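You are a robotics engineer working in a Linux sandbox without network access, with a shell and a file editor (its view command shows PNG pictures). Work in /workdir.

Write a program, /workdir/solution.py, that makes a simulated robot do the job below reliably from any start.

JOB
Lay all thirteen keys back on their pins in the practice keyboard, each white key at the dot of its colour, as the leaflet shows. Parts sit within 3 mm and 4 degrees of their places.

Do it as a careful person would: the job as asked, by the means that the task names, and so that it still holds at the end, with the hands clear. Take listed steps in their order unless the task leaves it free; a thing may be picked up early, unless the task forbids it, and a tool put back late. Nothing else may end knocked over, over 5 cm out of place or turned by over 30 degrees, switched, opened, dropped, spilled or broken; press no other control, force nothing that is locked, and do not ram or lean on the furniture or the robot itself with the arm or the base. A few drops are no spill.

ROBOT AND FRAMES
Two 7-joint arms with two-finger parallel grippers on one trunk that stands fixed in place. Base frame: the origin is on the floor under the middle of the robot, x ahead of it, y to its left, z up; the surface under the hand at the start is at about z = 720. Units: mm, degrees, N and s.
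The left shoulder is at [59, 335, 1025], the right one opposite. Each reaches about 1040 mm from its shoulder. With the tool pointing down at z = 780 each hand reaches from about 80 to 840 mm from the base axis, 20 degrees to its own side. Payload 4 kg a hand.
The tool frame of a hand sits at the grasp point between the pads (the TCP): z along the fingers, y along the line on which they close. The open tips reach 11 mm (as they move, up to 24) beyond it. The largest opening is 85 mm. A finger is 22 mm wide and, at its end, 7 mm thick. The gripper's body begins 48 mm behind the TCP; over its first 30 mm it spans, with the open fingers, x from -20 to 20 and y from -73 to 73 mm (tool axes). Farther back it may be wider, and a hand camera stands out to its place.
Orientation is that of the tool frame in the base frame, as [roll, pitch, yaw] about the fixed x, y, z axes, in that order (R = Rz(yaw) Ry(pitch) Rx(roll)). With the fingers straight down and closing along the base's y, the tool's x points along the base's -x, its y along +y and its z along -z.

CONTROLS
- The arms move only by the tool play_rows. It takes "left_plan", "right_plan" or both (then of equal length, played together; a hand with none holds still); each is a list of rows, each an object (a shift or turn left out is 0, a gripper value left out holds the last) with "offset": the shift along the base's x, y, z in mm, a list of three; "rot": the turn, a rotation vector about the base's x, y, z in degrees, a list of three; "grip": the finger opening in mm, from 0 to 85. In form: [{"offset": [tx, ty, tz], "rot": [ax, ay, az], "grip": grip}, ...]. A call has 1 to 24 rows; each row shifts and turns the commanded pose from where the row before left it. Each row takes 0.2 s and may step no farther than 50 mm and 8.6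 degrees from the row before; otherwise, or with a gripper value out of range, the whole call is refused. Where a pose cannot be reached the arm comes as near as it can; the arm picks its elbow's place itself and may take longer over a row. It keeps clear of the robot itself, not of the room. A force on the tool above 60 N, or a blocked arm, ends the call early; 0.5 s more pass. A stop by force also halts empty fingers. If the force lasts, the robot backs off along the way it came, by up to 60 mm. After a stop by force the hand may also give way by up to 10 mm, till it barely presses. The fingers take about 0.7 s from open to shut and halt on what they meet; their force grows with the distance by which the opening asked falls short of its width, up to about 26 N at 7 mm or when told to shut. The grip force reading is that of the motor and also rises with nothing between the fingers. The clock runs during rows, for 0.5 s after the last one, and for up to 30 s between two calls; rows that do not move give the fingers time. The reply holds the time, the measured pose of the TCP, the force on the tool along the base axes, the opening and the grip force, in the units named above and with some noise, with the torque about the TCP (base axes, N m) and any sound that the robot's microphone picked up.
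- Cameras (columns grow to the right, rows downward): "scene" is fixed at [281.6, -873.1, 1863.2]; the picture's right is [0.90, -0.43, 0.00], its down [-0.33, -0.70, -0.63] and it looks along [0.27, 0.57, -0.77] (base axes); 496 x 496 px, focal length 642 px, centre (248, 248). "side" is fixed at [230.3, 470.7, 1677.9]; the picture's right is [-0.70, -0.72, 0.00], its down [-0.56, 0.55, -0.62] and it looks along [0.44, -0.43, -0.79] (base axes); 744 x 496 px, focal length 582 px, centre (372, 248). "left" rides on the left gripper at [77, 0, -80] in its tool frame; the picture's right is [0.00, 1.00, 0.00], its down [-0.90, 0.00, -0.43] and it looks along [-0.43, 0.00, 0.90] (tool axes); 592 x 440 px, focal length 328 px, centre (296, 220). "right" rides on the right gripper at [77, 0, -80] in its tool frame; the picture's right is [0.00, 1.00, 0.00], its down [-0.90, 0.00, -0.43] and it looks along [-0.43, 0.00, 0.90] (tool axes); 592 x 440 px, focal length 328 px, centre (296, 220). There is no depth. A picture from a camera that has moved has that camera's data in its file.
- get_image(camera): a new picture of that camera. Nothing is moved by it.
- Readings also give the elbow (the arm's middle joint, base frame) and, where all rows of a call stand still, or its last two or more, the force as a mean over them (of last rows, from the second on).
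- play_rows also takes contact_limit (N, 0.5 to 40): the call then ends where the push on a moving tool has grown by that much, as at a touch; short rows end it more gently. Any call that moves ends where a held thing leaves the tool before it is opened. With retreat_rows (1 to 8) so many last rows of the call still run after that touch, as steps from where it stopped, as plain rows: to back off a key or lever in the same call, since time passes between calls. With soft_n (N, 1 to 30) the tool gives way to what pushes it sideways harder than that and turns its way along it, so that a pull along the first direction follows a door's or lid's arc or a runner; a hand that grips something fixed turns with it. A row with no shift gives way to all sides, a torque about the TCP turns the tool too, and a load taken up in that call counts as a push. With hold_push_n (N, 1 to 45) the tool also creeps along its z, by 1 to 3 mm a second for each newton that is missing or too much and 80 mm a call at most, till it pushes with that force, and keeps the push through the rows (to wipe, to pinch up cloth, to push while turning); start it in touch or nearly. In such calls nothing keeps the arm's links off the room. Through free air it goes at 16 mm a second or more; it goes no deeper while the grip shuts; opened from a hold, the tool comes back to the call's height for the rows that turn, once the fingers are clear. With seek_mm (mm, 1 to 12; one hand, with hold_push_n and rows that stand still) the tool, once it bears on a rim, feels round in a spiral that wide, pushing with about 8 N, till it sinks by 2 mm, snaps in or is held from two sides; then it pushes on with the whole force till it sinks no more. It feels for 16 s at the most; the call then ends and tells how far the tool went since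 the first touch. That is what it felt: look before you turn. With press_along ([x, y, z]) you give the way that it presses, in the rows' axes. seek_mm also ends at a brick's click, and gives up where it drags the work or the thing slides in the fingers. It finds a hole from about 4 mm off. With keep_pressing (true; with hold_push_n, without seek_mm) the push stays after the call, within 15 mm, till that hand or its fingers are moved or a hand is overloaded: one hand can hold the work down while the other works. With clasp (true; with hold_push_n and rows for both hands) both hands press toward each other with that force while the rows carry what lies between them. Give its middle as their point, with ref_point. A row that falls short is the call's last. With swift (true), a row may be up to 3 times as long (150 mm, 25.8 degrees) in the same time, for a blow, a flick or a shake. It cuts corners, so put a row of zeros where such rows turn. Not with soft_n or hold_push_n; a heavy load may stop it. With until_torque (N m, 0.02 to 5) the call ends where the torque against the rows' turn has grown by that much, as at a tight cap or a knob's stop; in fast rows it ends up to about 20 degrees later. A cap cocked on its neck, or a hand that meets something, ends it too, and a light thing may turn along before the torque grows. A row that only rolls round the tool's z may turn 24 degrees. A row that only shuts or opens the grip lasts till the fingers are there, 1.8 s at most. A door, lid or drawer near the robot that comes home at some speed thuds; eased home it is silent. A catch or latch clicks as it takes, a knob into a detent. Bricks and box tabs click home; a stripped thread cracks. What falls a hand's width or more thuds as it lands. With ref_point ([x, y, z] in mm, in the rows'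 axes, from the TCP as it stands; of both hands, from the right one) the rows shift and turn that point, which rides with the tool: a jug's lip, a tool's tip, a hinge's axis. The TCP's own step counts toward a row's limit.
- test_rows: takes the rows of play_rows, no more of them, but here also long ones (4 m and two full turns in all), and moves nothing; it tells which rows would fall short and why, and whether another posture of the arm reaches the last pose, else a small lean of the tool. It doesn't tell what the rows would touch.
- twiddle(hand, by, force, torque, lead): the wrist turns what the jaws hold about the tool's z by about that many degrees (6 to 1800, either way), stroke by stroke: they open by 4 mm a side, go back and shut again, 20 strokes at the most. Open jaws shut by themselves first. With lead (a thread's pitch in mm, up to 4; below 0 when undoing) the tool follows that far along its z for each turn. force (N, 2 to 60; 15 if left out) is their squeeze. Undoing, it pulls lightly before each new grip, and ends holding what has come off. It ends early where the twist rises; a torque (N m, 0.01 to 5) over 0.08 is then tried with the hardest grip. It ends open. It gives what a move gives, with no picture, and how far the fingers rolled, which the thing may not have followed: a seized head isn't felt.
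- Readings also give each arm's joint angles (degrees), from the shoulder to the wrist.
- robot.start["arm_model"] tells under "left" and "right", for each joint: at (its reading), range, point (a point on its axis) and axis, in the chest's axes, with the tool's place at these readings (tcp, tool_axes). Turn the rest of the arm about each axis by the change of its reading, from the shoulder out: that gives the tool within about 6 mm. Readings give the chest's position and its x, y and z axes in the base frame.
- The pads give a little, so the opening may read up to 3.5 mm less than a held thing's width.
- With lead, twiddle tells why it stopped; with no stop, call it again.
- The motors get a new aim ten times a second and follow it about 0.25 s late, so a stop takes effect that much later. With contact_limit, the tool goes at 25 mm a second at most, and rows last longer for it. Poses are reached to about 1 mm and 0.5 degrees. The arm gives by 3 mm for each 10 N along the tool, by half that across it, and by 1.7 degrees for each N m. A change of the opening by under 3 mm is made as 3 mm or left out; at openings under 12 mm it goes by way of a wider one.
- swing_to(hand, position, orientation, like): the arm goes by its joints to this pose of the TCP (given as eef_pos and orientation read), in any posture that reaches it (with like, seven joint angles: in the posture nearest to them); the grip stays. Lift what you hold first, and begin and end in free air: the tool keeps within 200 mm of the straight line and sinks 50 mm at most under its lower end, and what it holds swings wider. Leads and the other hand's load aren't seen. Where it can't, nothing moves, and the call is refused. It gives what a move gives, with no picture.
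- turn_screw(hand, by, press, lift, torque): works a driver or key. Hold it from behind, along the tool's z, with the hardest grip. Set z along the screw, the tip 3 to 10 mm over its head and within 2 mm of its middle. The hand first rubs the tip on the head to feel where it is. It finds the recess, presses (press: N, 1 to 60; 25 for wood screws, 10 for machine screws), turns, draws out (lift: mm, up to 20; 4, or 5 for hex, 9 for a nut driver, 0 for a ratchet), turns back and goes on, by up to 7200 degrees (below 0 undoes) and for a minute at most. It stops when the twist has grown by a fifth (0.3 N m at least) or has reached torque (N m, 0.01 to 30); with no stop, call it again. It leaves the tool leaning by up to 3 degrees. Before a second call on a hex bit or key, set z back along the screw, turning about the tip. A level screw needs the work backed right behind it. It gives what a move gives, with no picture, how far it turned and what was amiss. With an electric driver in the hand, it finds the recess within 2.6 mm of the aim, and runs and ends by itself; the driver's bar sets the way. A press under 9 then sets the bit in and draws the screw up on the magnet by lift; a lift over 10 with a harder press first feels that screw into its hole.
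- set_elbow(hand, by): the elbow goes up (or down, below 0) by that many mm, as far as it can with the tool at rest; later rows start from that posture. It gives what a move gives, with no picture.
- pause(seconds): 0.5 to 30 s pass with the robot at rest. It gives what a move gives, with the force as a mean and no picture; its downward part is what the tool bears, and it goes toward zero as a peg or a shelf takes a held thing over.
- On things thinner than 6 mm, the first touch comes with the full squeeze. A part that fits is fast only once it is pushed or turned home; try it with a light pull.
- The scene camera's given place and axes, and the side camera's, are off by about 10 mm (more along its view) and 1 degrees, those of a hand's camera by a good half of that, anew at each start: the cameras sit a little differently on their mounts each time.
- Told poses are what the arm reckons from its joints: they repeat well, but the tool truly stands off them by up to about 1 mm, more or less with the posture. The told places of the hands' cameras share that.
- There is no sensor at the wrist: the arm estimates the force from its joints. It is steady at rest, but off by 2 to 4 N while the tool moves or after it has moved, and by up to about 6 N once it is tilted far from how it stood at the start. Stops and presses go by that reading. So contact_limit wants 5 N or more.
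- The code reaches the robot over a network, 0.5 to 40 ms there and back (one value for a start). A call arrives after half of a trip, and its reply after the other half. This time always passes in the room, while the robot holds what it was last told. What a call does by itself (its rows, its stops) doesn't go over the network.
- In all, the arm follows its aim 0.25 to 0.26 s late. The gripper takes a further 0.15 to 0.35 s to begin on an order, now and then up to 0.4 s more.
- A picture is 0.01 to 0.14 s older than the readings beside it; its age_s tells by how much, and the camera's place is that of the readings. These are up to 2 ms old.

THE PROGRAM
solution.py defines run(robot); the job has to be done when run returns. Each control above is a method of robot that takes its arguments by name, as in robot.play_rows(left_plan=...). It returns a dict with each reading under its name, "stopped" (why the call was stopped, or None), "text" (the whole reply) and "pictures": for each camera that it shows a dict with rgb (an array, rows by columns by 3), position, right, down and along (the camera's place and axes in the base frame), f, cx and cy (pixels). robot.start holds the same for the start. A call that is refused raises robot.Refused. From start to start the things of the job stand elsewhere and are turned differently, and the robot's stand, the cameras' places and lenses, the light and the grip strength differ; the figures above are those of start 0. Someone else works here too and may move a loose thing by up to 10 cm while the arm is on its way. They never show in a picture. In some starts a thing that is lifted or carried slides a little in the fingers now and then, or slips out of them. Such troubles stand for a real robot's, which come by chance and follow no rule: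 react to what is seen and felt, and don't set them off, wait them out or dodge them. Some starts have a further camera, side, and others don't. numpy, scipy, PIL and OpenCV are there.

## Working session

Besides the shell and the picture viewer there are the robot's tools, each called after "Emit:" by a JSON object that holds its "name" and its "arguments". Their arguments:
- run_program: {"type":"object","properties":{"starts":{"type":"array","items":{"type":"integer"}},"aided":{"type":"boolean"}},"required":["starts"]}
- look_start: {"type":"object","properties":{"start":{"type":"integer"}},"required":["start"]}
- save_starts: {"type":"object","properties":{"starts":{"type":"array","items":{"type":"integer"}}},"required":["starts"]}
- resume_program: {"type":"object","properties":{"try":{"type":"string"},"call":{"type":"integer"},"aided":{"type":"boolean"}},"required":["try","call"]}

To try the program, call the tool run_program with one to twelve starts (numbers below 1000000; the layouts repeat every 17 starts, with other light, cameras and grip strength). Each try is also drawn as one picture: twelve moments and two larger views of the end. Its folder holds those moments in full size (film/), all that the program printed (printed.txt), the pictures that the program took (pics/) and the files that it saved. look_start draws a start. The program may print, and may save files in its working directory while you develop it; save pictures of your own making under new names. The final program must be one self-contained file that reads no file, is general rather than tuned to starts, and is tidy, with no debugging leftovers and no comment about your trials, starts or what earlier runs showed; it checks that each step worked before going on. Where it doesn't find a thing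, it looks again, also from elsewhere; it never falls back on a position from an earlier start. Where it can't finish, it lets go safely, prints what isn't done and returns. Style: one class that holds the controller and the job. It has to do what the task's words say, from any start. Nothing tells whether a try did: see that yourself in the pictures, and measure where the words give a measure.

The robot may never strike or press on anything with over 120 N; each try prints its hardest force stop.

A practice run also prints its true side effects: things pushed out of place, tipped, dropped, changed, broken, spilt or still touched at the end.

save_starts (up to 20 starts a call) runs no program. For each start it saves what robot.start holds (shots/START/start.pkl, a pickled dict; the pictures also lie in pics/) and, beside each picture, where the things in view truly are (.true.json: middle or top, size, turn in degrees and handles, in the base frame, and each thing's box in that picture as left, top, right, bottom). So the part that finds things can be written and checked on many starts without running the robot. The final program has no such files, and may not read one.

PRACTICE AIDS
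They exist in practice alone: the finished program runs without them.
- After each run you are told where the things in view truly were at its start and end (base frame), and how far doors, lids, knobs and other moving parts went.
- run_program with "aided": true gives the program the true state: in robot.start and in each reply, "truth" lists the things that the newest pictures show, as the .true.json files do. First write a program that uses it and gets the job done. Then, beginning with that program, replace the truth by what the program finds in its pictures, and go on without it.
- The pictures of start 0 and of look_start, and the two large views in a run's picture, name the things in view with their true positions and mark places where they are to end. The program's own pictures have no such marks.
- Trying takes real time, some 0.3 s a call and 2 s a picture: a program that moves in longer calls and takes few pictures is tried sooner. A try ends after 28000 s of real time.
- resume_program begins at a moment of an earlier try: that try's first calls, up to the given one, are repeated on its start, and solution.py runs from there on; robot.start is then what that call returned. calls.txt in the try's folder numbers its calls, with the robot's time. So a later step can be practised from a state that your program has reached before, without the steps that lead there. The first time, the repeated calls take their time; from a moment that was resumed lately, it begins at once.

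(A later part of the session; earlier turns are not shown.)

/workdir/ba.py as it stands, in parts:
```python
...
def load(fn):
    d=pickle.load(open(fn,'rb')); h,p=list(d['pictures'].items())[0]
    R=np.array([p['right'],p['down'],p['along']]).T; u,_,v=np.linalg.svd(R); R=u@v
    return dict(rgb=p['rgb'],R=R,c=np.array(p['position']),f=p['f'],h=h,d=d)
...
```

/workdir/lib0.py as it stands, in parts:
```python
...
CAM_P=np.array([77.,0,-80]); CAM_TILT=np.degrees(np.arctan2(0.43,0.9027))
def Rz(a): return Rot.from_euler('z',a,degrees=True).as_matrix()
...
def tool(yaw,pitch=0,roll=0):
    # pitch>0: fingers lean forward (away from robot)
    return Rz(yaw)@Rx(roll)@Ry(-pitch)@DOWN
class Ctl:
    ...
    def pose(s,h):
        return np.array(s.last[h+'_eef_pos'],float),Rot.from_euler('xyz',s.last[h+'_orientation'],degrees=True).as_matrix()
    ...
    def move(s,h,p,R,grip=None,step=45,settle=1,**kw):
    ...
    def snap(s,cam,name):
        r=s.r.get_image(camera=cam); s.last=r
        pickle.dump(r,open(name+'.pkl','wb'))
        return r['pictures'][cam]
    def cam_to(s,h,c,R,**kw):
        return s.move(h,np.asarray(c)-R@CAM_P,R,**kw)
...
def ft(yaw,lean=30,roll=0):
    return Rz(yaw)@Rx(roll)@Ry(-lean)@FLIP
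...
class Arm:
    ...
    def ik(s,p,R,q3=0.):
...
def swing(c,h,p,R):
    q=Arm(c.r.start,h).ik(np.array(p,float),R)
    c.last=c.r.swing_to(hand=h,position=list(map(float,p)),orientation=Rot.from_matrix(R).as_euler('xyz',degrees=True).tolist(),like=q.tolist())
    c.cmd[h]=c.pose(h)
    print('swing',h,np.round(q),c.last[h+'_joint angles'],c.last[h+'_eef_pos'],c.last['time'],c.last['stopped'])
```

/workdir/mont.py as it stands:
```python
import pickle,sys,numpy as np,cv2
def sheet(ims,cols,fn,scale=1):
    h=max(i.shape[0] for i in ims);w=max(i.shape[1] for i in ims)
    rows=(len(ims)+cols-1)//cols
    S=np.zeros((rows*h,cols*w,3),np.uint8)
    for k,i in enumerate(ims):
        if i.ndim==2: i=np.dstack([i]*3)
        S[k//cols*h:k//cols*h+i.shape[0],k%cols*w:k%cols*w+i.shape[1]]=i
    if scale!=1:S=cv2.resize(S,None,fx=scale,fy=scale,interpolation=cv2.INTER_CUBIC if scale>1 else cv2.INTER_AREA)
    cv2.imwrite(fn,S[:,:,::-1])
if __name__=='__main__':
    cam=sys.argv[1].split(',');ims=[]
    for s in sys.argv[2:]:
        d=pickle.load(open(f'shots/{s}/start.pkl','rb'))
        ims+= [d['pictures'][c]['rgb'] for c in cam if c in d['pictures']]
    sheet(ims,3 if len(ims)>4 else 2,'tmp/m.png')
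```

```bash
cd /workdir; cat lib0.py > solution.py; cat >> solution.py <<'E'
def fine(c,h,p,R,n=3,**kw):
    c.move(h,p,R,**kw)
    for i in range(n):
        q,Q=c.pose(h); dp=p-q; dr=Rot.from_matrix(R@Q.T).as_rotvec(degrees=True)
        print('   err',np.round(dp,2),np.round(dr,2))
        if np.linalg.norm(dp)<.25 and np.linalg.norm(dr)<.12: break
        c.last=c.r.play_rows(**{h+'_plan':[{'offset':dp.tolist(),'rot':dr.tolist()},{}]})
    q,Q=c.pose(h); print('   end',np.round(p-q,2),np.round(Rot.from_matrix(R@Q.T).as_rotvec(degrees=True),2))
def grip(c,h,g):
    c.last=c.r.play_rows(**{h+'_plan':[{'grip':g},{},{}]}); print('grip',g,c.last[h+'_gripper_width'],c.last[h+'_grip_force'],c.last[h+'_ft_force'],c.last[h+'_wrist_torque'],c.last['stopped'])
def run(robot):
    c=Ctl(robot); L=35
    swing(c,'left',[600,380,950],ft(0,L)); swing(c,'right',[550,-250,950],ft(0,L))
    def tcp(o,yaw,x,y,z,L=L):
        R=ft(yaw,L); return np.array([o[0],o[1],720])+Rz(yaw)@np.array([x,y,z])-R@np.array([-11,0,24.]),R
    h='left'
    for g in(40,24,0):
        grip(c,h,g); c.snap(h,'g%d'%g)
    grip(c,h,24)
    p,R=tcp((600,400),0,0,0,10); fine(c,h,p,R)
    r=robot.play_rows(left_plan=[{'offset':[0,0,-1]}]*20,contact_limit=5); print(r['text'],'\n p was',p); c.last=r; c.cmd[h]=c.pose(h)
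    r=robot.pause(seconds=0.5); print(r['left_eef_pos'],r['left_ft_force'])
    p,R=tcp((600,400),0,0,0,60); c.move(h,p,R)
    C=(752.6,333.4); ya=-2.11
    p,R=tcp(C,ya,-12,4.7,60); fine(c,h,p,R); c.snap(h,'pre')
    p,R=tcp(C,ya,-12,4.7,10); fine(c,h,p,R); c.snap(h,'at')
    grip(c,h,0); c.snap(h,'held0')
    p,R=tcp(C,ya,-12,4.7,80); fine(c,h,p,R); c.snap(h,'held1'); grip(c,h,0)
    p,R=tcp((620,60),0,-12,0,250); c.move(h,p,R)
    c.move(h,p,ft(0,L,-40)); c.snap(h,'held2')
    for i,x in enumerate((600,690)):
        c.cam_to('right',[x,-50,880],ft(60,60)); c.cam_to('right',[x,-50,880],ft(75,125)); c.snap('right','under%d'%i)
    c.snap('scene','sc')
E
python3 - <<'E'
from lib0 import *
import pickle
d=pickle.load(open('/workdir/shots/0/start.pkl','rb'))
a=Arm(d,'right')
for x in(600,690):
  for R in (ft(60,60),ft(75,125),ft(60,110)):
    print(a.ik(np.array([x,-50,880])-R@CAM_P,R),np.array([x,-50,880])-R@CAM_P)
E
```

```text
[   9.94634611   59.88600423    0.          108.43046583 -123.71715816
   52.98264878  168.78744804] [615.39101615 -23.34197805 773.31604391]
[  15.6137784    95.82316359    0.           64.96953255 -129.56033687
  113.86592819  161.96341183] [628.39181492  55.9596958  862.8114075 ]
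None [650.75548035  37.91107073 835.00527967]
[   8.21560053   63.87599003    0.           89.93912867 -110.91367376
   46.77241849  151.58311369] [705.39101615 -23.34197805 773.31604391]
[  13.33752586  103.31122898    0.           37.24131864 -132.66415317
  101.30763366  145.22634286] [718.39181492  55.9596958  862.8114075 ]
[  12.17655224   91.09760073    0.           65.09787964 -135.75956808
   93.35230451  162.56176414] [740.75548035  37.91107073 835.00527967]
```

```bash
cd /workdir; python3 - <<'E'
from lib0 import *
import pickle
d=pickle.load(open('/workdir/shots/0/start.pkl','rb'))
a=Arm(d,'right')
for x in(600,690):
  R=ft(90,100); print(a.ik(np.array([x,-90,1040])-R@CAM_P,R),np.array([x,-90,1040])-R@CAM_P)
print(Arm(d,'left').ik(np.array([600,70,1000.]),ft(0,35,-100)))
s=open('solution.py').read()
i=s.index("    p,R=tcp((620,60)")
s=s[:i]+'''    c.move(h,np.array([600,300,1000.]),ft(0,L))
    c.move(h,np.array([600,70,1000.]),ft(0,L,-100)); c.snap(h,'held2')
    c.cam_to('right',[600,-200,1040],ft(90,100))
    for i,x in enumerate((625,720)):
        c.cam_to('right',[x,-85,1035],ft(90,100)); c.snap('right','under%d'%i)
    c.cam_to('right',[670,-200,1035],ft(90,100)); c.snap('right','under2')
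    c.snap('scene','sc')
    c.move('right',np.array([550,-350,1000.]),ft(0,L))
    c.move(h,np.array([600,200,1000.]),ft(0,L))
    F=(653.03,-43.3); fa=-6.06
    p,R=tcp(F,fa,11.5-12,86.95,10+66); fine(c,h,p,R); c.snap(h,'hover')
    for dz in (10,10,10,10):
        r=robot.play_rows(left_plan=[{'offset':[0,0,-dz/4]}]*4+[{},{}],contact_limit=6); c.last=r
        print(r['left_eef_pos'],r['left_orientation'],r['left_ft_force'],r['left_wrist_torque'],r['stopped'],r['time'])
        if r['stopped']: break
        if dz==10 and abs(r['left_eef_pos'][2]-(p[2]-20))<3: break
    c.snap(h,'in'); c.cmd[h]=c.pose(h)
    grip(c,h,18); c.snap(h,'rel')
    p,R=c.pose(h); c.move(h,p+[0,0,60],R); c.snap(h,'after')
    print(c.last['truth'])
'''
open('solution.py','w').write(s)
E
```

```text
[  2.82261418  65.8644049    0.          84.28937978 -97.43058978
  97.28160472 149.92886762] [600.           2.15552992 978.06165723]
[  2.42119705  73.7868562    0.          60.16096545 -98.88418132
  95.21161565 133.75635823] [690.           2.15552992 978.06165723]
[   1.49158178   54.39716992    0.          121.91248192 -127.2848785
   95.95541556   81.25218994]
```

Emit:
{"name": "run_program", "arguments": {"starts": [0], "aided": true}}

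```text
start 0: the program crashed; ended at 79 s after 55 calls; force stops 0; side effects: pk key1 is still touched; picture: runs/005_start0/film.png
truly, at the start (base frame, mm): keyboard frame middle [653.0, -43.0, 750.0], turned -96.0 degrees; white key middle [755.0, 334.0, 734.0], turned -92.0 degrees; black key middle [721.0, 146.0, 735.0], turned -94.0 degrees; white key middle [675.0, -375.0, 734.0], turned -94.0 degrees; black key middle [743.0, -276.0, 735.0], turned -95.0 degrees; white key middle [664.0, 99.0, 734.0], turned -96.0 degrees; white key middle [665.0, -467.0, 734.0], turned -104.0 degrees; black key middle [769.0, 470.0, 735.0], turned -122.0 degrees; white key middle [697.0, 256.0, 734.0], turned -94.0 degrees; black key middle [706.0, 298.0, 735.0], turned -95.0 degrees; white key middle [723.0, -224.0, 734.0], turned -96.0 degrees; black key middle [672.0, -409.0, 735.0], turned -95.0 degrees; white key middle [646.0, 200.0, 734.0], turned -90.0 degrees; white key middle [679.0, -315.0, 734.0], turned -92.0 degrees
truly, at the end (base frame, mm): keyboard frame middle [653.0, -43.0, 750.0], turned -96.0 degrees; white key middle [673.0, 37.0, 781.0], turned -96.0 degrees; black key middle [721.0, 146.0, 735.0], turned -94.0 degrees; white key middle [675.0, -375.0, 734.0], turned -94.0 degrees; black key middle [743.0, -276.0, 735.0], turned -95.0 degrees; white key middle [664.0, 99.0, 734.0], turned -96.0 degrees; white key middle [665.0, -467.0, 734.0], turned -104.0 degrees; black key middle [769.0, 470.0, 735.0], turned -122.0 degrees; white key middle [697.0, 256.0, 734.0], turned -94.0 degrees; black key middle [706.0, 298.0, 735.0], turned -95.0 degrees; white key middle [723.0, -224.0, 734.0], turned -96.0 degrees;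 black key middle [672.0, -409.0, 735.0], turned -95.0 degrees; white key middle [646.0, 200.0, 734.0], turned -90.0 degrees; white key middle [679.0, -315.0, 734.0], turned -92.0 degrees; keyboard leaflet middle [997.0, 22.0, 853.0], turned -81.0 degrees
0.39 F [1.5, 0.0, 0.0] w 24.1 t 39.7
   err [ 0.73  0.21 -0.13] [0.   0.   0.39]
   err [-0.67 -0.29 -0.33] [ 0.08 -0.   -0.05]
   err [ 0.93  0.11 -0.23] [-0.    0.   -0.11]
   end [0.03 0.91 0.87] [-0.    0.   -0.11]
grip 0 12.7 25.6 [1.2, -0.1, 0.7] [-0.03, 0.29, 0.15] None
move left [736.  338.7 826. ] got [736.2 337.9 826.1] err 0.84 0.42 F [0.2, 0.0, 0.8] w 12.7 t 45.4
   err [-0.17  0.81 -0.13] [-0.41  0.12  0.  ]
   err [-0.17 -0.59  0.47] [-0.   -0.1  -0.01]
   err [-0.27 -0.39  0.07] [-0.   -0.1  -0.01]
   end [ 0.13  0.41 -0.73] [-0.   -0.1  -0.01]
grip 0 12.7 26.2 [0.6, 0.4, 0.6] [-0.24, 0.16, 0.09] None
move left [ 600.  300. 1000.] got [ 599.6  300.  1000.3] err 0.50 0.28 F [0.5, 0.8, 0.5] w 12.7 t 51.1
move left [ 600.   70. 1000.] got [600.2  69.5 999.6] err 0.67 0.37 F [2.8, -0.5, 0.9] w 12.7 t 54.5
move right [ 600.  -107.8  978.1] got [ 600.5 -106.7  977.5] err 1.37 0.33 F [-0.5, 0.1, 0.2] w 85.2 t 58.0
move right [625.    7.2 973.1] got [625.3   7.4 972.1] err 1.04 0.25 F [0.8, 1.4, 0.7] w 85.2 t 59.5
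move right [720.    7.2 973.1] got [720.3   7.7 972.6] err 0.77 0.24 F [-0.3, 0.0, 0.2] w 85.2 t 60.9
move right [ 670.  -107.8  973.1] got [ 670.4 -107.9  972.3] err 0.86 0.38 F [1.4, 1.8, -1.5] w 85.2 t 62.2
move right [ 550. -350. 1000.] got [ 550.5 -350.2  999.1] err 1.05 0.27 F [0.8, 2.0, 1.0] w 85.2 t 66.8
move left [ 600.  200. 1000.] got [ 599.8  199.4 1000.9] err 1.10 0.47 F [0.4, -0.8, -1.4] w 12.7 t 70.7
move left [657.   43.7 822. ] got [656.5  43.6 821.3] err 0.83 0.14 F [0.3, -0.2, 0.6] w 12.7 t 72.7
   err [0.48 0.12 0.67] [0.   0.   0.14]
   err [ 0.38  0.22 -0.43] [0.   0.   0.14]
   err [-1.12 -0.28 -0.43] [0.   0.   0.14]
   end [0.48 0.12 0.07] [-0.01 -0.1  -0.36]
[656.2, 43.9, 811.8] [180.0, -34.9, -5.7] [1.3, 0.3, 0.4] [-0.14, 0.23, 0.01] None 77.3
[656.1, 44.0, 802.5] [180.0, -34.8, -5.7] [-0.9, 0.7, 0.7] [0.06, 0.35, 0.08] None 79.0
Traceback (most recent call last):
  File "solution.py", line 126, in run
    c.snap(h,'in'); c.cmd[h]=c.pose(h)
                             ~~~~~~^^^
  File "solution.py", line 16, in pose
    return np.array(s.last[h+'_eef_pos'],float),Rot.from_euler('xyz',s.last[h+'_orientation'],degrees=True).as_matrix()
                    ~~~~~~^^^^^^^^^^^^^^
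KeyError: 'left_eef_pos'
```

```bash
cd /workdir; head -62 runs/005_start0/printed.txt | cut -c1-170 | grep -v -E '^(right_|chest|left_elbow|left_joint)'; cat runs/005_start0/calls.txt | tail -22 | tr '\n' ';'; python3 -c "
import pickle,glob
from mont import sheet
def L(k):
    d=pickle.load(open(f'runs/005_start0/{k}.pkl','rb'))['pictures']; return list(d.values())[0]['rgb']
sheet([L(k) for k in 'g24 g0 pre at held0 held1 under0 under1 under2 held2 hover in'.split()],3,'tmp/m.png')
"
```

```text
swing left [ -8.  19.   0. 115. -22.  12.  28.] [-8.5, 19.4, -0.3, 114.5, -22.7, 12.5, 29.1] [599.8, 379.9, 949.9] 6.5 None
swing right [ 14.  15.   0. 122.  41.  12. -52.] [16.4, 14.6, 2.7, 122.1, 39.4, 11.5, -50.3] [550.0, -250.0, 949.7] 16.9 None
grip 40 40.4 0.2 [0.5, -0.3, 0.8] [-0.11, 0.15, 0.17] None
grip 24 24.4 0.0 [0.6, -0.4, 0.8] [-0.13, 0.17, 0.16] None
grip 0 0.0 18.7 [0.5, -0.4, 0.9] [-0.1, 0.17, 0.17] None
grip 24 24.1 0.1 [0.6, -0.4, 0.9] [-0.1, 0.18, 0.19] None
move left [595.2 400.  756. ] got [595.4 399.7 755.8] err 0.38 0.41 F [0.6, 0.1, 1.1] w 24.1 t 25.4
   err [-0.16  0.3   0.17] [-0.16  0.2  -0.32]
   err [-0.16 -0.1   0.27] [-0.08  0.1   0.24]
   err [ 0.04 -0.1  -0.33] [ 0.16  0.   -0.09]
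   end [ 0.24 -0.1  -0.43] [ 0.16  0.   -0.19]
time: 32.0
left_eef_pos: [594.8, 400.4, 744.5]
left_orientation: [179.8, -34.9, 0.2]
left_ft_force: [1.4, 0.1, 1.5]
left_wrist_torque: [-0.03, 0.37, 0.04]
left_gripper_width: 24.1
left_grip_force: 0.0
left joints allow a turn about the tool's z of: [300.0, -310.0]
stopped in row 16 (left hand): the force on the tool changed by as much as was asked; the commanded pose now lies on the row's line, as far along as the tool got 
 p was [595.24483801 400.         755.96898986]
[595.1, 400.4, 744.5] [1.6, 0.1, 1.1]
move left [595.2 400.  806. ] got [595.4 399.  806.1] err 1.02 0.42 F [0.3, 0.1, 0.8] w 24.1 t 34.1
move left [736.  338.7 806. ] got [736.3 337.8 805.7] err 0.99 0.01 F [0.0, 0.3, 0.9] w 24.1 t 35.8
   err [-0.27  0.91  0.27] [-0.    0.   -0.01]
   err [ 0.43 -0.69 -0.03] [-0.    0.   -0.11]
   err [-0.77 -0.29  0.07] [-0.    0.   -0.11]
   end [0.63 0.01 0.17] [0.   0.   0.49]
move left [736.  338.7 756. ] got [735.3 338.5 756.1] err 0.77 0.39 F [1.5, 0.0, 0.0] w 24.1 t 39.7
   err [ 0.73  0.21 -0.13] [0.   0.   0.39]
   err [-0.67 -0.29 -0.33] [ 0.08 -0.   -0.05]
   err [ 0.93  0.11 -0.23] [-0.    0.   -0.11]
   end [0.03 0.91 0.87] [-0.    0.   -0.11]
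grip 0 12.7 25.6 [1.2, -0.1, 0.7] [-0.03, 0.29, 0.15] None
move left [736.  338.7 826. ] got [736.2 337.9 826.1] err 0.84 0.42 F [0.2, 0.0, 0.8] w 12.7 t 45.4
   err [-0.17  0.81 -0.13] [-0.41  0.12  0.  ]
   err [-0.17 -0.59  0.47] [-0.   -0.1  -0.01]
   err [-0.27 -0.39  0.07] [-0.   -0.1  -0.01]
   end [ 0.13  0.41 -0.73] [-0.   -0.1  -0.01]
grip 0 12.7 26.2 [0.6, 0.4, 0.6] [-0.24, 0.16, 0.09] None
move left [ 600.  300. 1000.] got [ 599.6  300.  1000.3] err 0.50 0.28 F [0.5, 0.8, 0.5] w 12.7 t 51.1
move left [ 600.   70. 1000.] got [600.2  69.5 999.6] err 0.67 0.37 F [2.8, -0.5, 0.9] w 12.7 t 54.5
move right [ 600.  -107.8  978.1] got [ 600.5 -106.7  977.5] err 1.37 0.33 F [-0.5, 0.1, 0.2] w 85.2 t 58.0
move right [625.    7.2 973.1] got [625.3   7.4 972.1] err 1.04 0.25 F [0.8, 1.4, 0.7] w 85.2 t 59.5
move right [720.    7.2 973.1] got [720.3   7.7 972.6] err 0.77 0.24 F [-0.3, 0.0, 0.2] w 85.2 t 60.9
move right [ 670.  -107.8  973.1] got [ 670.4 -107.9  972.3] err 0.86 0.38 F [1.4, 1.8, -1.5] w 85.2 t 62.2
move right [ 550. -350. 1000.] got [ 550.5 -350.2  999.1] err 1.05 0.27 F [0.8, 2.0, 1.0] w 85.2 t 66.8
move left [ 600.  200. 1000.] got [ 599.8  199.4 1000.9] err 1.10 0.47 F [0.4, -0.8, -1.4] w 12.7 t 70.7
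move left [657.   43.7 822. ] got [656.5  43.6 821.3] err 0.83 0.14 F [0.3, -0.2, 0.6] w 12.7 t 72.7
   err [0.48 0.12 0.67] [0.   0.   0.14]
34 49.4 s play_rows;35 51.1 s play_rows;36 54.5 s play_rows;37 54.5 s get_image;38 58.0 s play_rows;39 59.5 s play_rows;40 59.5 s get_image;41 60.9 s play_rows;42 60.9 s get_image;43 62.2 s play_rows;44 62.2 s get_image;45 62.3 s get_image;46 66.8 s play_rows;47 70.7 s play_rows;48 72.7 s play_rows;49 73.7 s play_rows;50 74.6 s play_rows;51 75.5 s play_rows;52 75.5 s get_image;53 77.3 s play_rows;54 79.0 s play_rows;55 79.0 s get_image;
```

View /workdir/tmp/m.png

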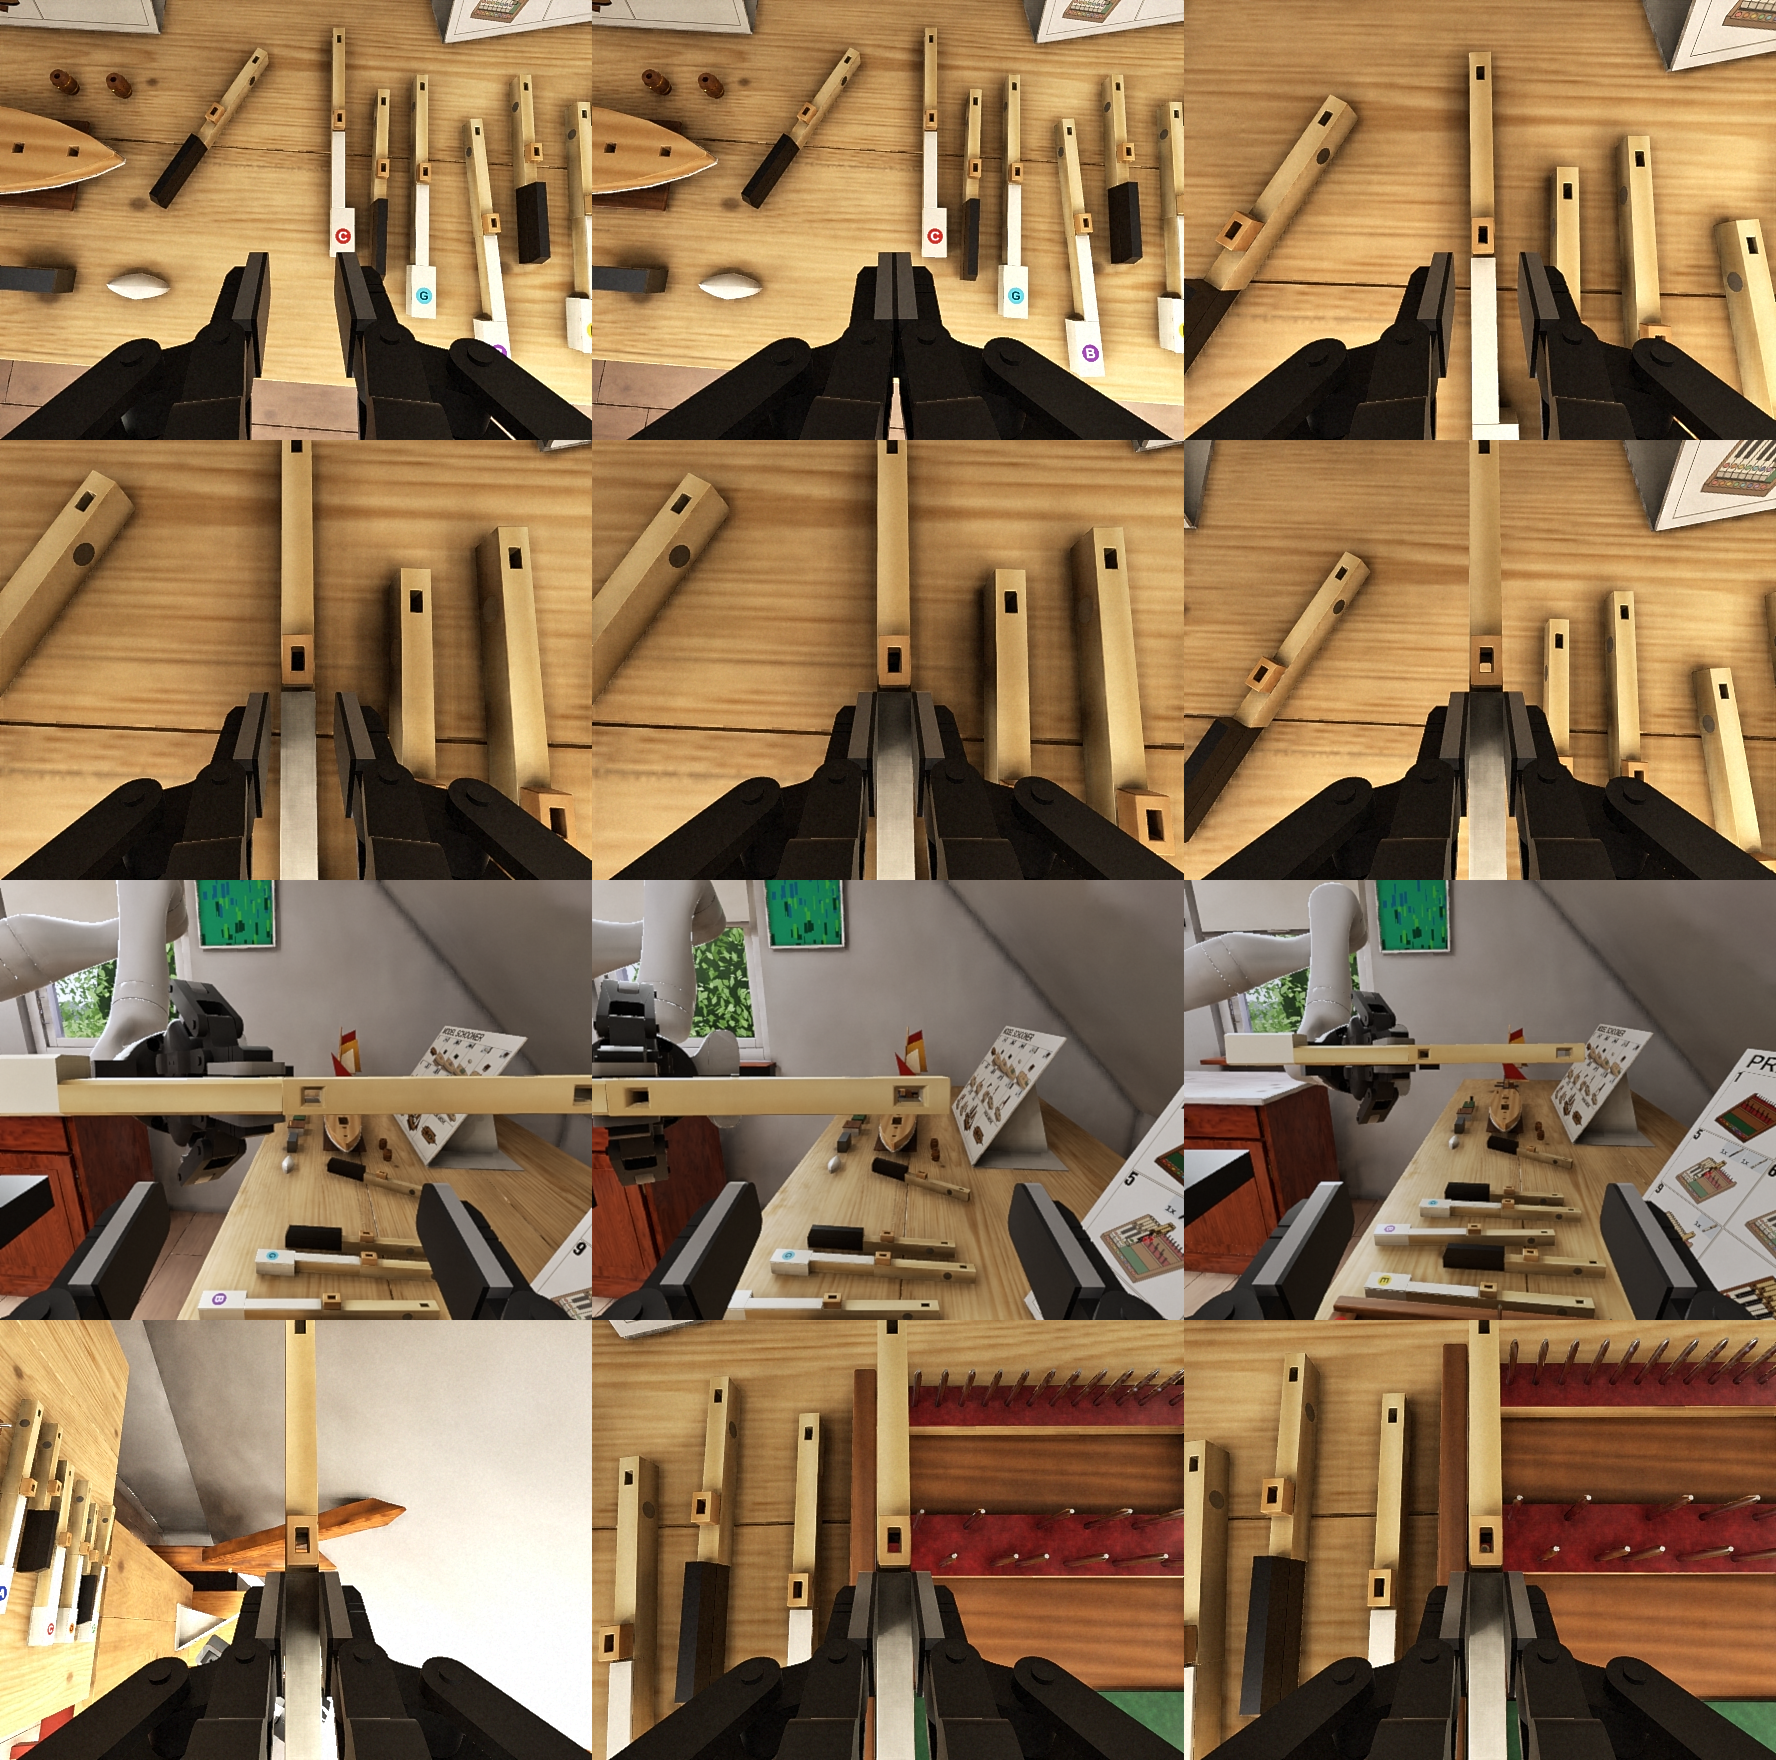

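```bash
cd /workdir; python3 -c "
import pickle,glob,cv2
from mont import sheet
def L(k):
    d=pickle.load(open(f'runs/005_start0/{k}.pkl','rb'))['pictures']; return list(d.values())[0]['rgb']
ims=[L('under0')[185:245,270:350],L('under1')[185:245,280:360],L('under1')[185:245,10:90],L('held1')[190:250,262:342],L('hover')[190:250,262:342],L('in')[190:250,262:342]]
sheet(ims,3,'tmp/m.png',6)
print(pickle.load(open(f'runs/005_start0/in.pkl','rb'))['taken'])
"
```

```text
(no output)
```

View /workdir/tmp/m.png

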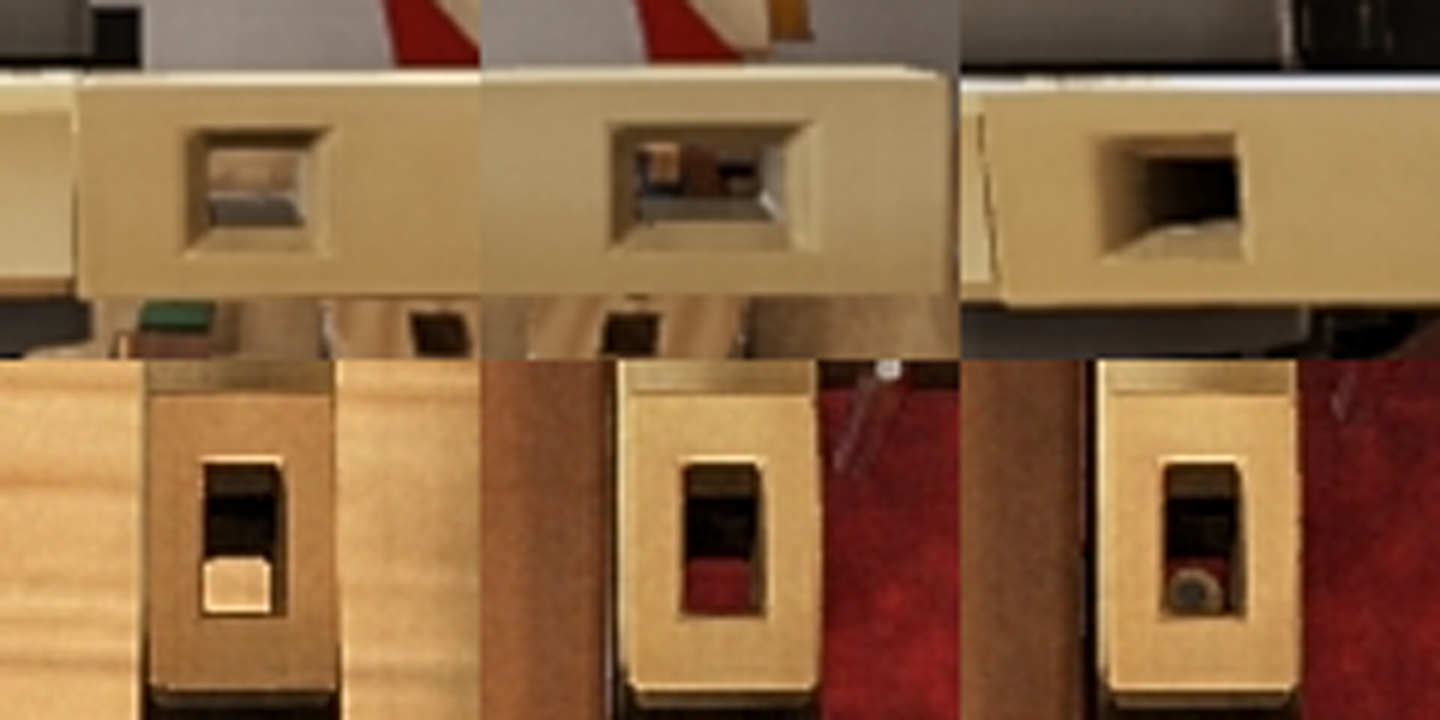

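```bash
cd /workdir; cat lib0.py > solution.py; cat >> solution.py <<'E'
def run(robot):
    h='left'
    def show(r,tag): print(tag,r['left_eef_pos'],r['left_orientation'],r['left_ft_force'],r['left_gripper_width'],r['stopped'],r['time'])
    r=robot.play_rows(left_plan=[{'grip':18},{},{},{}]); show(r,'open'); print(r['text'][-300:])
    r=robot.play_rows(left_plan=[{'offset':[0,0,30]}]*4); show(r,'up')
    pickle.dump(robot.get_image(camera='left'),open('after.pkl','wb'))
    for i in range(4): show(robot.play_rows(left_plan=[{}]*2),'still')
    show(robot.pause(seconds=3),'pause')
    for rep in range(2):
      for d in([0,-60,0],[0,60,0],[0,0,-50],[0,0,50]):
        r=robot.play_rows(left_plan=[{'offset':(np.array(d)/(2,10)[rep]).tolist()}]*(2,10)[rep]); show(r,str(d))
        for i in range(2): show(robot.play_rows(left_plan=[{}]*3),'   still')
    for i in range(6):
        show(robot.play_rows(left_plan=[{'offset':[0,0.3,0]},{}]),'step y')
    for i in range(6):
        show(robot.play_rows(left_plan=[{'rot':[0,0,0.15]},{}]),'step yaw')
E
```

```text
(no output)
```

Emit:
{"name": "resume_program", "arguments": {"try": "005_start0", "call": 54}}

```text
start 0: the program ran to its end; ended at 132 s after 44 calls; force stops 0; side effects: none; picture: runs/006_start0/film.png
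truly, at the start (base frame, mm): keyboard frame middle [653.0, -43.0, 750.0], turned -96.0 degrees; white key middle [755.0, 334.0, 734.0], turned -92.0 degrees; black key middle [721.0, 146.0, 735.0], turned -94.0 degrees; white key middle [675.0, -375.0, 734.0], turned -94.0 degrees; black key middle [743.0, -276.0, 735.0], turned -95.0 degrees; white key middle [664.0, 99.0, 734.0], turned -96.0 degrees; white key middle [665.0, -467.0, 734.0], turned -104.0 degrees; black key middle [769.0, 470.0, 735.0], turned -122.0 degrees; white key middle [697.0, 256.0, 734.0], turned -94.0 degrees; black key middle [706.0, 298.0, 735.0], turned -95.0 degrees; white key middle [723.0, -224.0, 734.0], turned -96.0 degrees; black key middle [672.0, -409.0, 735.0], turned -95.0 degrees; white key middle [646.0, 200.0, 734.0], turned -90.0 degrees; white key middle [679.0, -315.0, 734.0], turned -92.0 degrees
truly, at the end (base frame, mm): keyboard frame middle [653.0, -43.0, 750.0], turned -96.0 degrees; white key middle [673.0, 37.0, 760.0], turned -96.0 degrees; black key middle [721.0, 146.0, 735.0], turned -94.0 degrees; white key middle [675.0, -375.0, 734.0], turned -94.0 degrees; black key middle [743.0, -276.0, 735.0], turned -95.0 degrees; white key middle [664.0, 99.0, 734.0], turned -96.0 degrees; white key middle [665.0, -467.0, 734.0], turned -104.0 degrees; black key middle [769.0, 470.0, 735.0], turned -122.0 degrees; white key middle [697.0, 256.0, 734.0], turned -94.0 degrees; black key middle [706.0, 298.0, 735.0], turned -95.0 degrees; white key middle [723.0, -224.0, 734.0], turned -96.0 degrees; black key middle [672.0, -409.0, 735.0], turned -95.0 degrees; white key middle [646.0, 200.0, 734.0], turned -90.0 degrees; white key middle [679.0, -315.0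, 734.0], turned -92.0 degrees; keyboard leaflet middle [997.0, 22.0, 853.0], turned -81.0 degrees
, 872.2] [179.8, -35.2, -5.6] [1.4, -0.1, 1.3] 17.9 None 96.4
   still [656.3, 43.8, 872.1] [179.8, -35.1, -5.6] [1.4, 0.3, 1.1] 17.9 None 97.5
   still [656.3, 43.9, 872.1] [179.8, -35.1, -5.6] [1.5, 0.3, 1.0] 17.9 None 98.6
[0, 0, 50] [657.0, 43.5, 921.7] [179.8, -35.0, -5.6] [0.8, 0.7, -0.7] 17.9 None 99.6
   still [656.9, 43.8, 922.1] [179.8, -35.1, -5.6] [0.9, 0.8, -0.4] 17.9 None 100.7
   still [656.9, 43.8, 922.0] [179.8, -35.1, -5.6] [1.0, 0.9, -0.4] 17.9 None 101.8
[0, -60, 0] [656.4, -16.4, 921.7] [179.9, -35.1, -5.7] [0.5, 1.1, -0.4] 17.9 None 104.3
   still [656.4, -16.3, 922.1] [179.8, -35.1, -5.6] [0.6, 1.1, -0.4] 17.9 None 105.5
   still [656.4, -16.3, 921.9] [179.8, -35.1, -5.6] [0.4, 1.0, -0.4] 17.9 None 106.6
[0, 60, 0] [656.6, 43.8, 922.2] [179.8, -35.1, -5.6] [0.6, 0.0, 0.5] 17.9 None 109.1
   still [656.5, 43.7, 922.0] [179.8, -35.1, -5.6] [0.6, 0.1, 0.7] 17.9 None 110.2
   still [656.6, 43.6, 922.1] [179.8, -35.1, -5.6] [0.5, 0.0, 0.6] 17.9 None 111.4
[0, 0, -50] [656.5, 44.2, 872.1] [179.8, -35.1, -5.6] [0.5, -0.1, 0.5] 17.9 None 113.9
   still [656.4, 43.7, 872.5] [179.8, -35.1, -5.6] [0.4, -0.2, 0.3] 17.9 None 115.0
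   still [656.4, 43.8, 872.4] [179.8, -35.1, -5.6] [0.5, -0.2, 0.4] 17.9 None 116.1
[0, 0, 50] [656.7, 43.7, 922.6] [179.8, -35.1, -5.6] [0.3, -0.1, -0.1] 17.9 None 118.7
   still [656.6, 43.7, 922.1] [179.8, -35.1, -5.6] [0.3, -0.1, -0.3] 17.9 None 119.8
   still [656.6, 43.6, 922.2] [179.8, -35.1, -5.6] [0.2, -0.2, -0.3] 17.9 None 120.9
step y [656.6, 43.7, 922.2] [179.8, -35.1, -5.6] [0.3, -0.1, -0.3] 17.9 None 121.8
step y [656.6, 43.7, 922.2] [179.8, -35.1, -5.6] [0.3, -0.1, -0.3] 17.9 None 122.8
step y [657.0, 44.4, 922.0] [179.8, -35.1, -5.6] [0.0, -0.5, -0.1] 17.9 None 123.7
step y [657.1, 44.4, 922.0] [179.8, -35.1, -5.6] [0.2, -0.4, -0.3] 17.9 None 124.6
step y [656.6, 44.7, 921.8] [179.8, -35.1, -5.6] [0.5, -0.5, 0.1] 17.9 None 125.5
step y [656.6, 44.7, 921.6] [179.8, -35.1, -5.6] [0.4, -0.5, 0.1] 17.9 None 126.5
step yaw [656.6, 44.7, 921.7] [179.8, -35.1, -5.6] [0.3, -0.3, 0.1] 17.9 None 127.4
step yaw [656.6, 44.7, 921.7] [179.8, -35.1, -5.6] [0.4, -0.4, 0.1] 17.9 None 128.3
step yaw [657.0, 45.6, 921.8] [179.8, -35.1, -5.1] [0.1, -0.1, 0.4] 17.9 None 129.2
step yaw [657.0, 45.6, 921.7] [179.8, -35.1, -5.1] [0.1, -0.2, 0.3] 17.9 None 130.2
step yaw [657.0, 45.6, 921.8] [179.8, -35.1, -5.1] [0.2, -0.1, 0.2] 17.9 None 131.1
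step yaw [656.9, 45.4, 921.9] [179.8, -35.1, -4.6] [0.4, -0.1, 0.5] 17.9 None 132.0
```

```bash
cd /workdir; head -c 900 runs/006_start0/printed.txt
python3 -c "
import pickle,glob,cv2
from mont import sheet
ims=[pickle.load(open('runs/006_start0/after.pkl','rb'))['pictures']['left']['rgb']]
for s in (1,2,3,4,5,6,7,8,9,10,11,12,13,14,15):
    d=pickle.load(open(f'shots/{s}/start.pkl','rb'))['pictures']
    ims.append(d['left' if s%2 and s not in(5,15) or s==2 else 'right']['rgb'])
sheet(ims,4,'tmp/m.png',0.72)
"
```

```text
open [656.6, 43.3, 801.9] [179.8, -35.3, -5.6] [2.5, -0.8, 0.4] 17.9 None 80.5
idth: 85.2
right_grip_force: 0.0
right_joint angles: [19.1, 8.4, 26.2, 119.3, 157.8, -19.3, -155.4]
right_elbow: [123.1, -315.0, 1440.9]
left joints allow a turn about the tool's z of: [270.0, -210.0]
chest position: [0.0, -0.0, 1024.8]
chest axes: [[1.0, 0.0, 0.0], [0.0, 1.0, 0.0], [0.0, 0.0, 1.0]]
up [656.0, 43.4, 922.1] [179.8, -35.1, -5.7] [0.6, 0.6, 0.2] 17.9 None 81.8
still [656.4, 43.6, 922.2] [179.8, -35.1, -5.6] [0.4, 0.7, 0.5] 17.9 None 82.8
still [656.3, 43.6, 922.2] [179.8, -35.1, -5.6] [0.4, 0.7, 0.5] 17.9 None 83.7
still [656.3, 43.6, 922.2] [179.8, -35.1, -5.6] [0.4, 0.8, 0.4] 17.9 None 84.7
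still [656.3, 43.6, 922.2] [179.8, -35.1, -5.6] [0.4, 0.6, 0.4] 17.9 None 85.6
pause [656.3, 43.6, 922.2] [179.8, -35.1, -5.6] [0.4, 0.7, 0.5] 17.9 None 89.1
[0, -60, 0] [656.4, -16.5, 921.7] [180.0, -35.0, 
```

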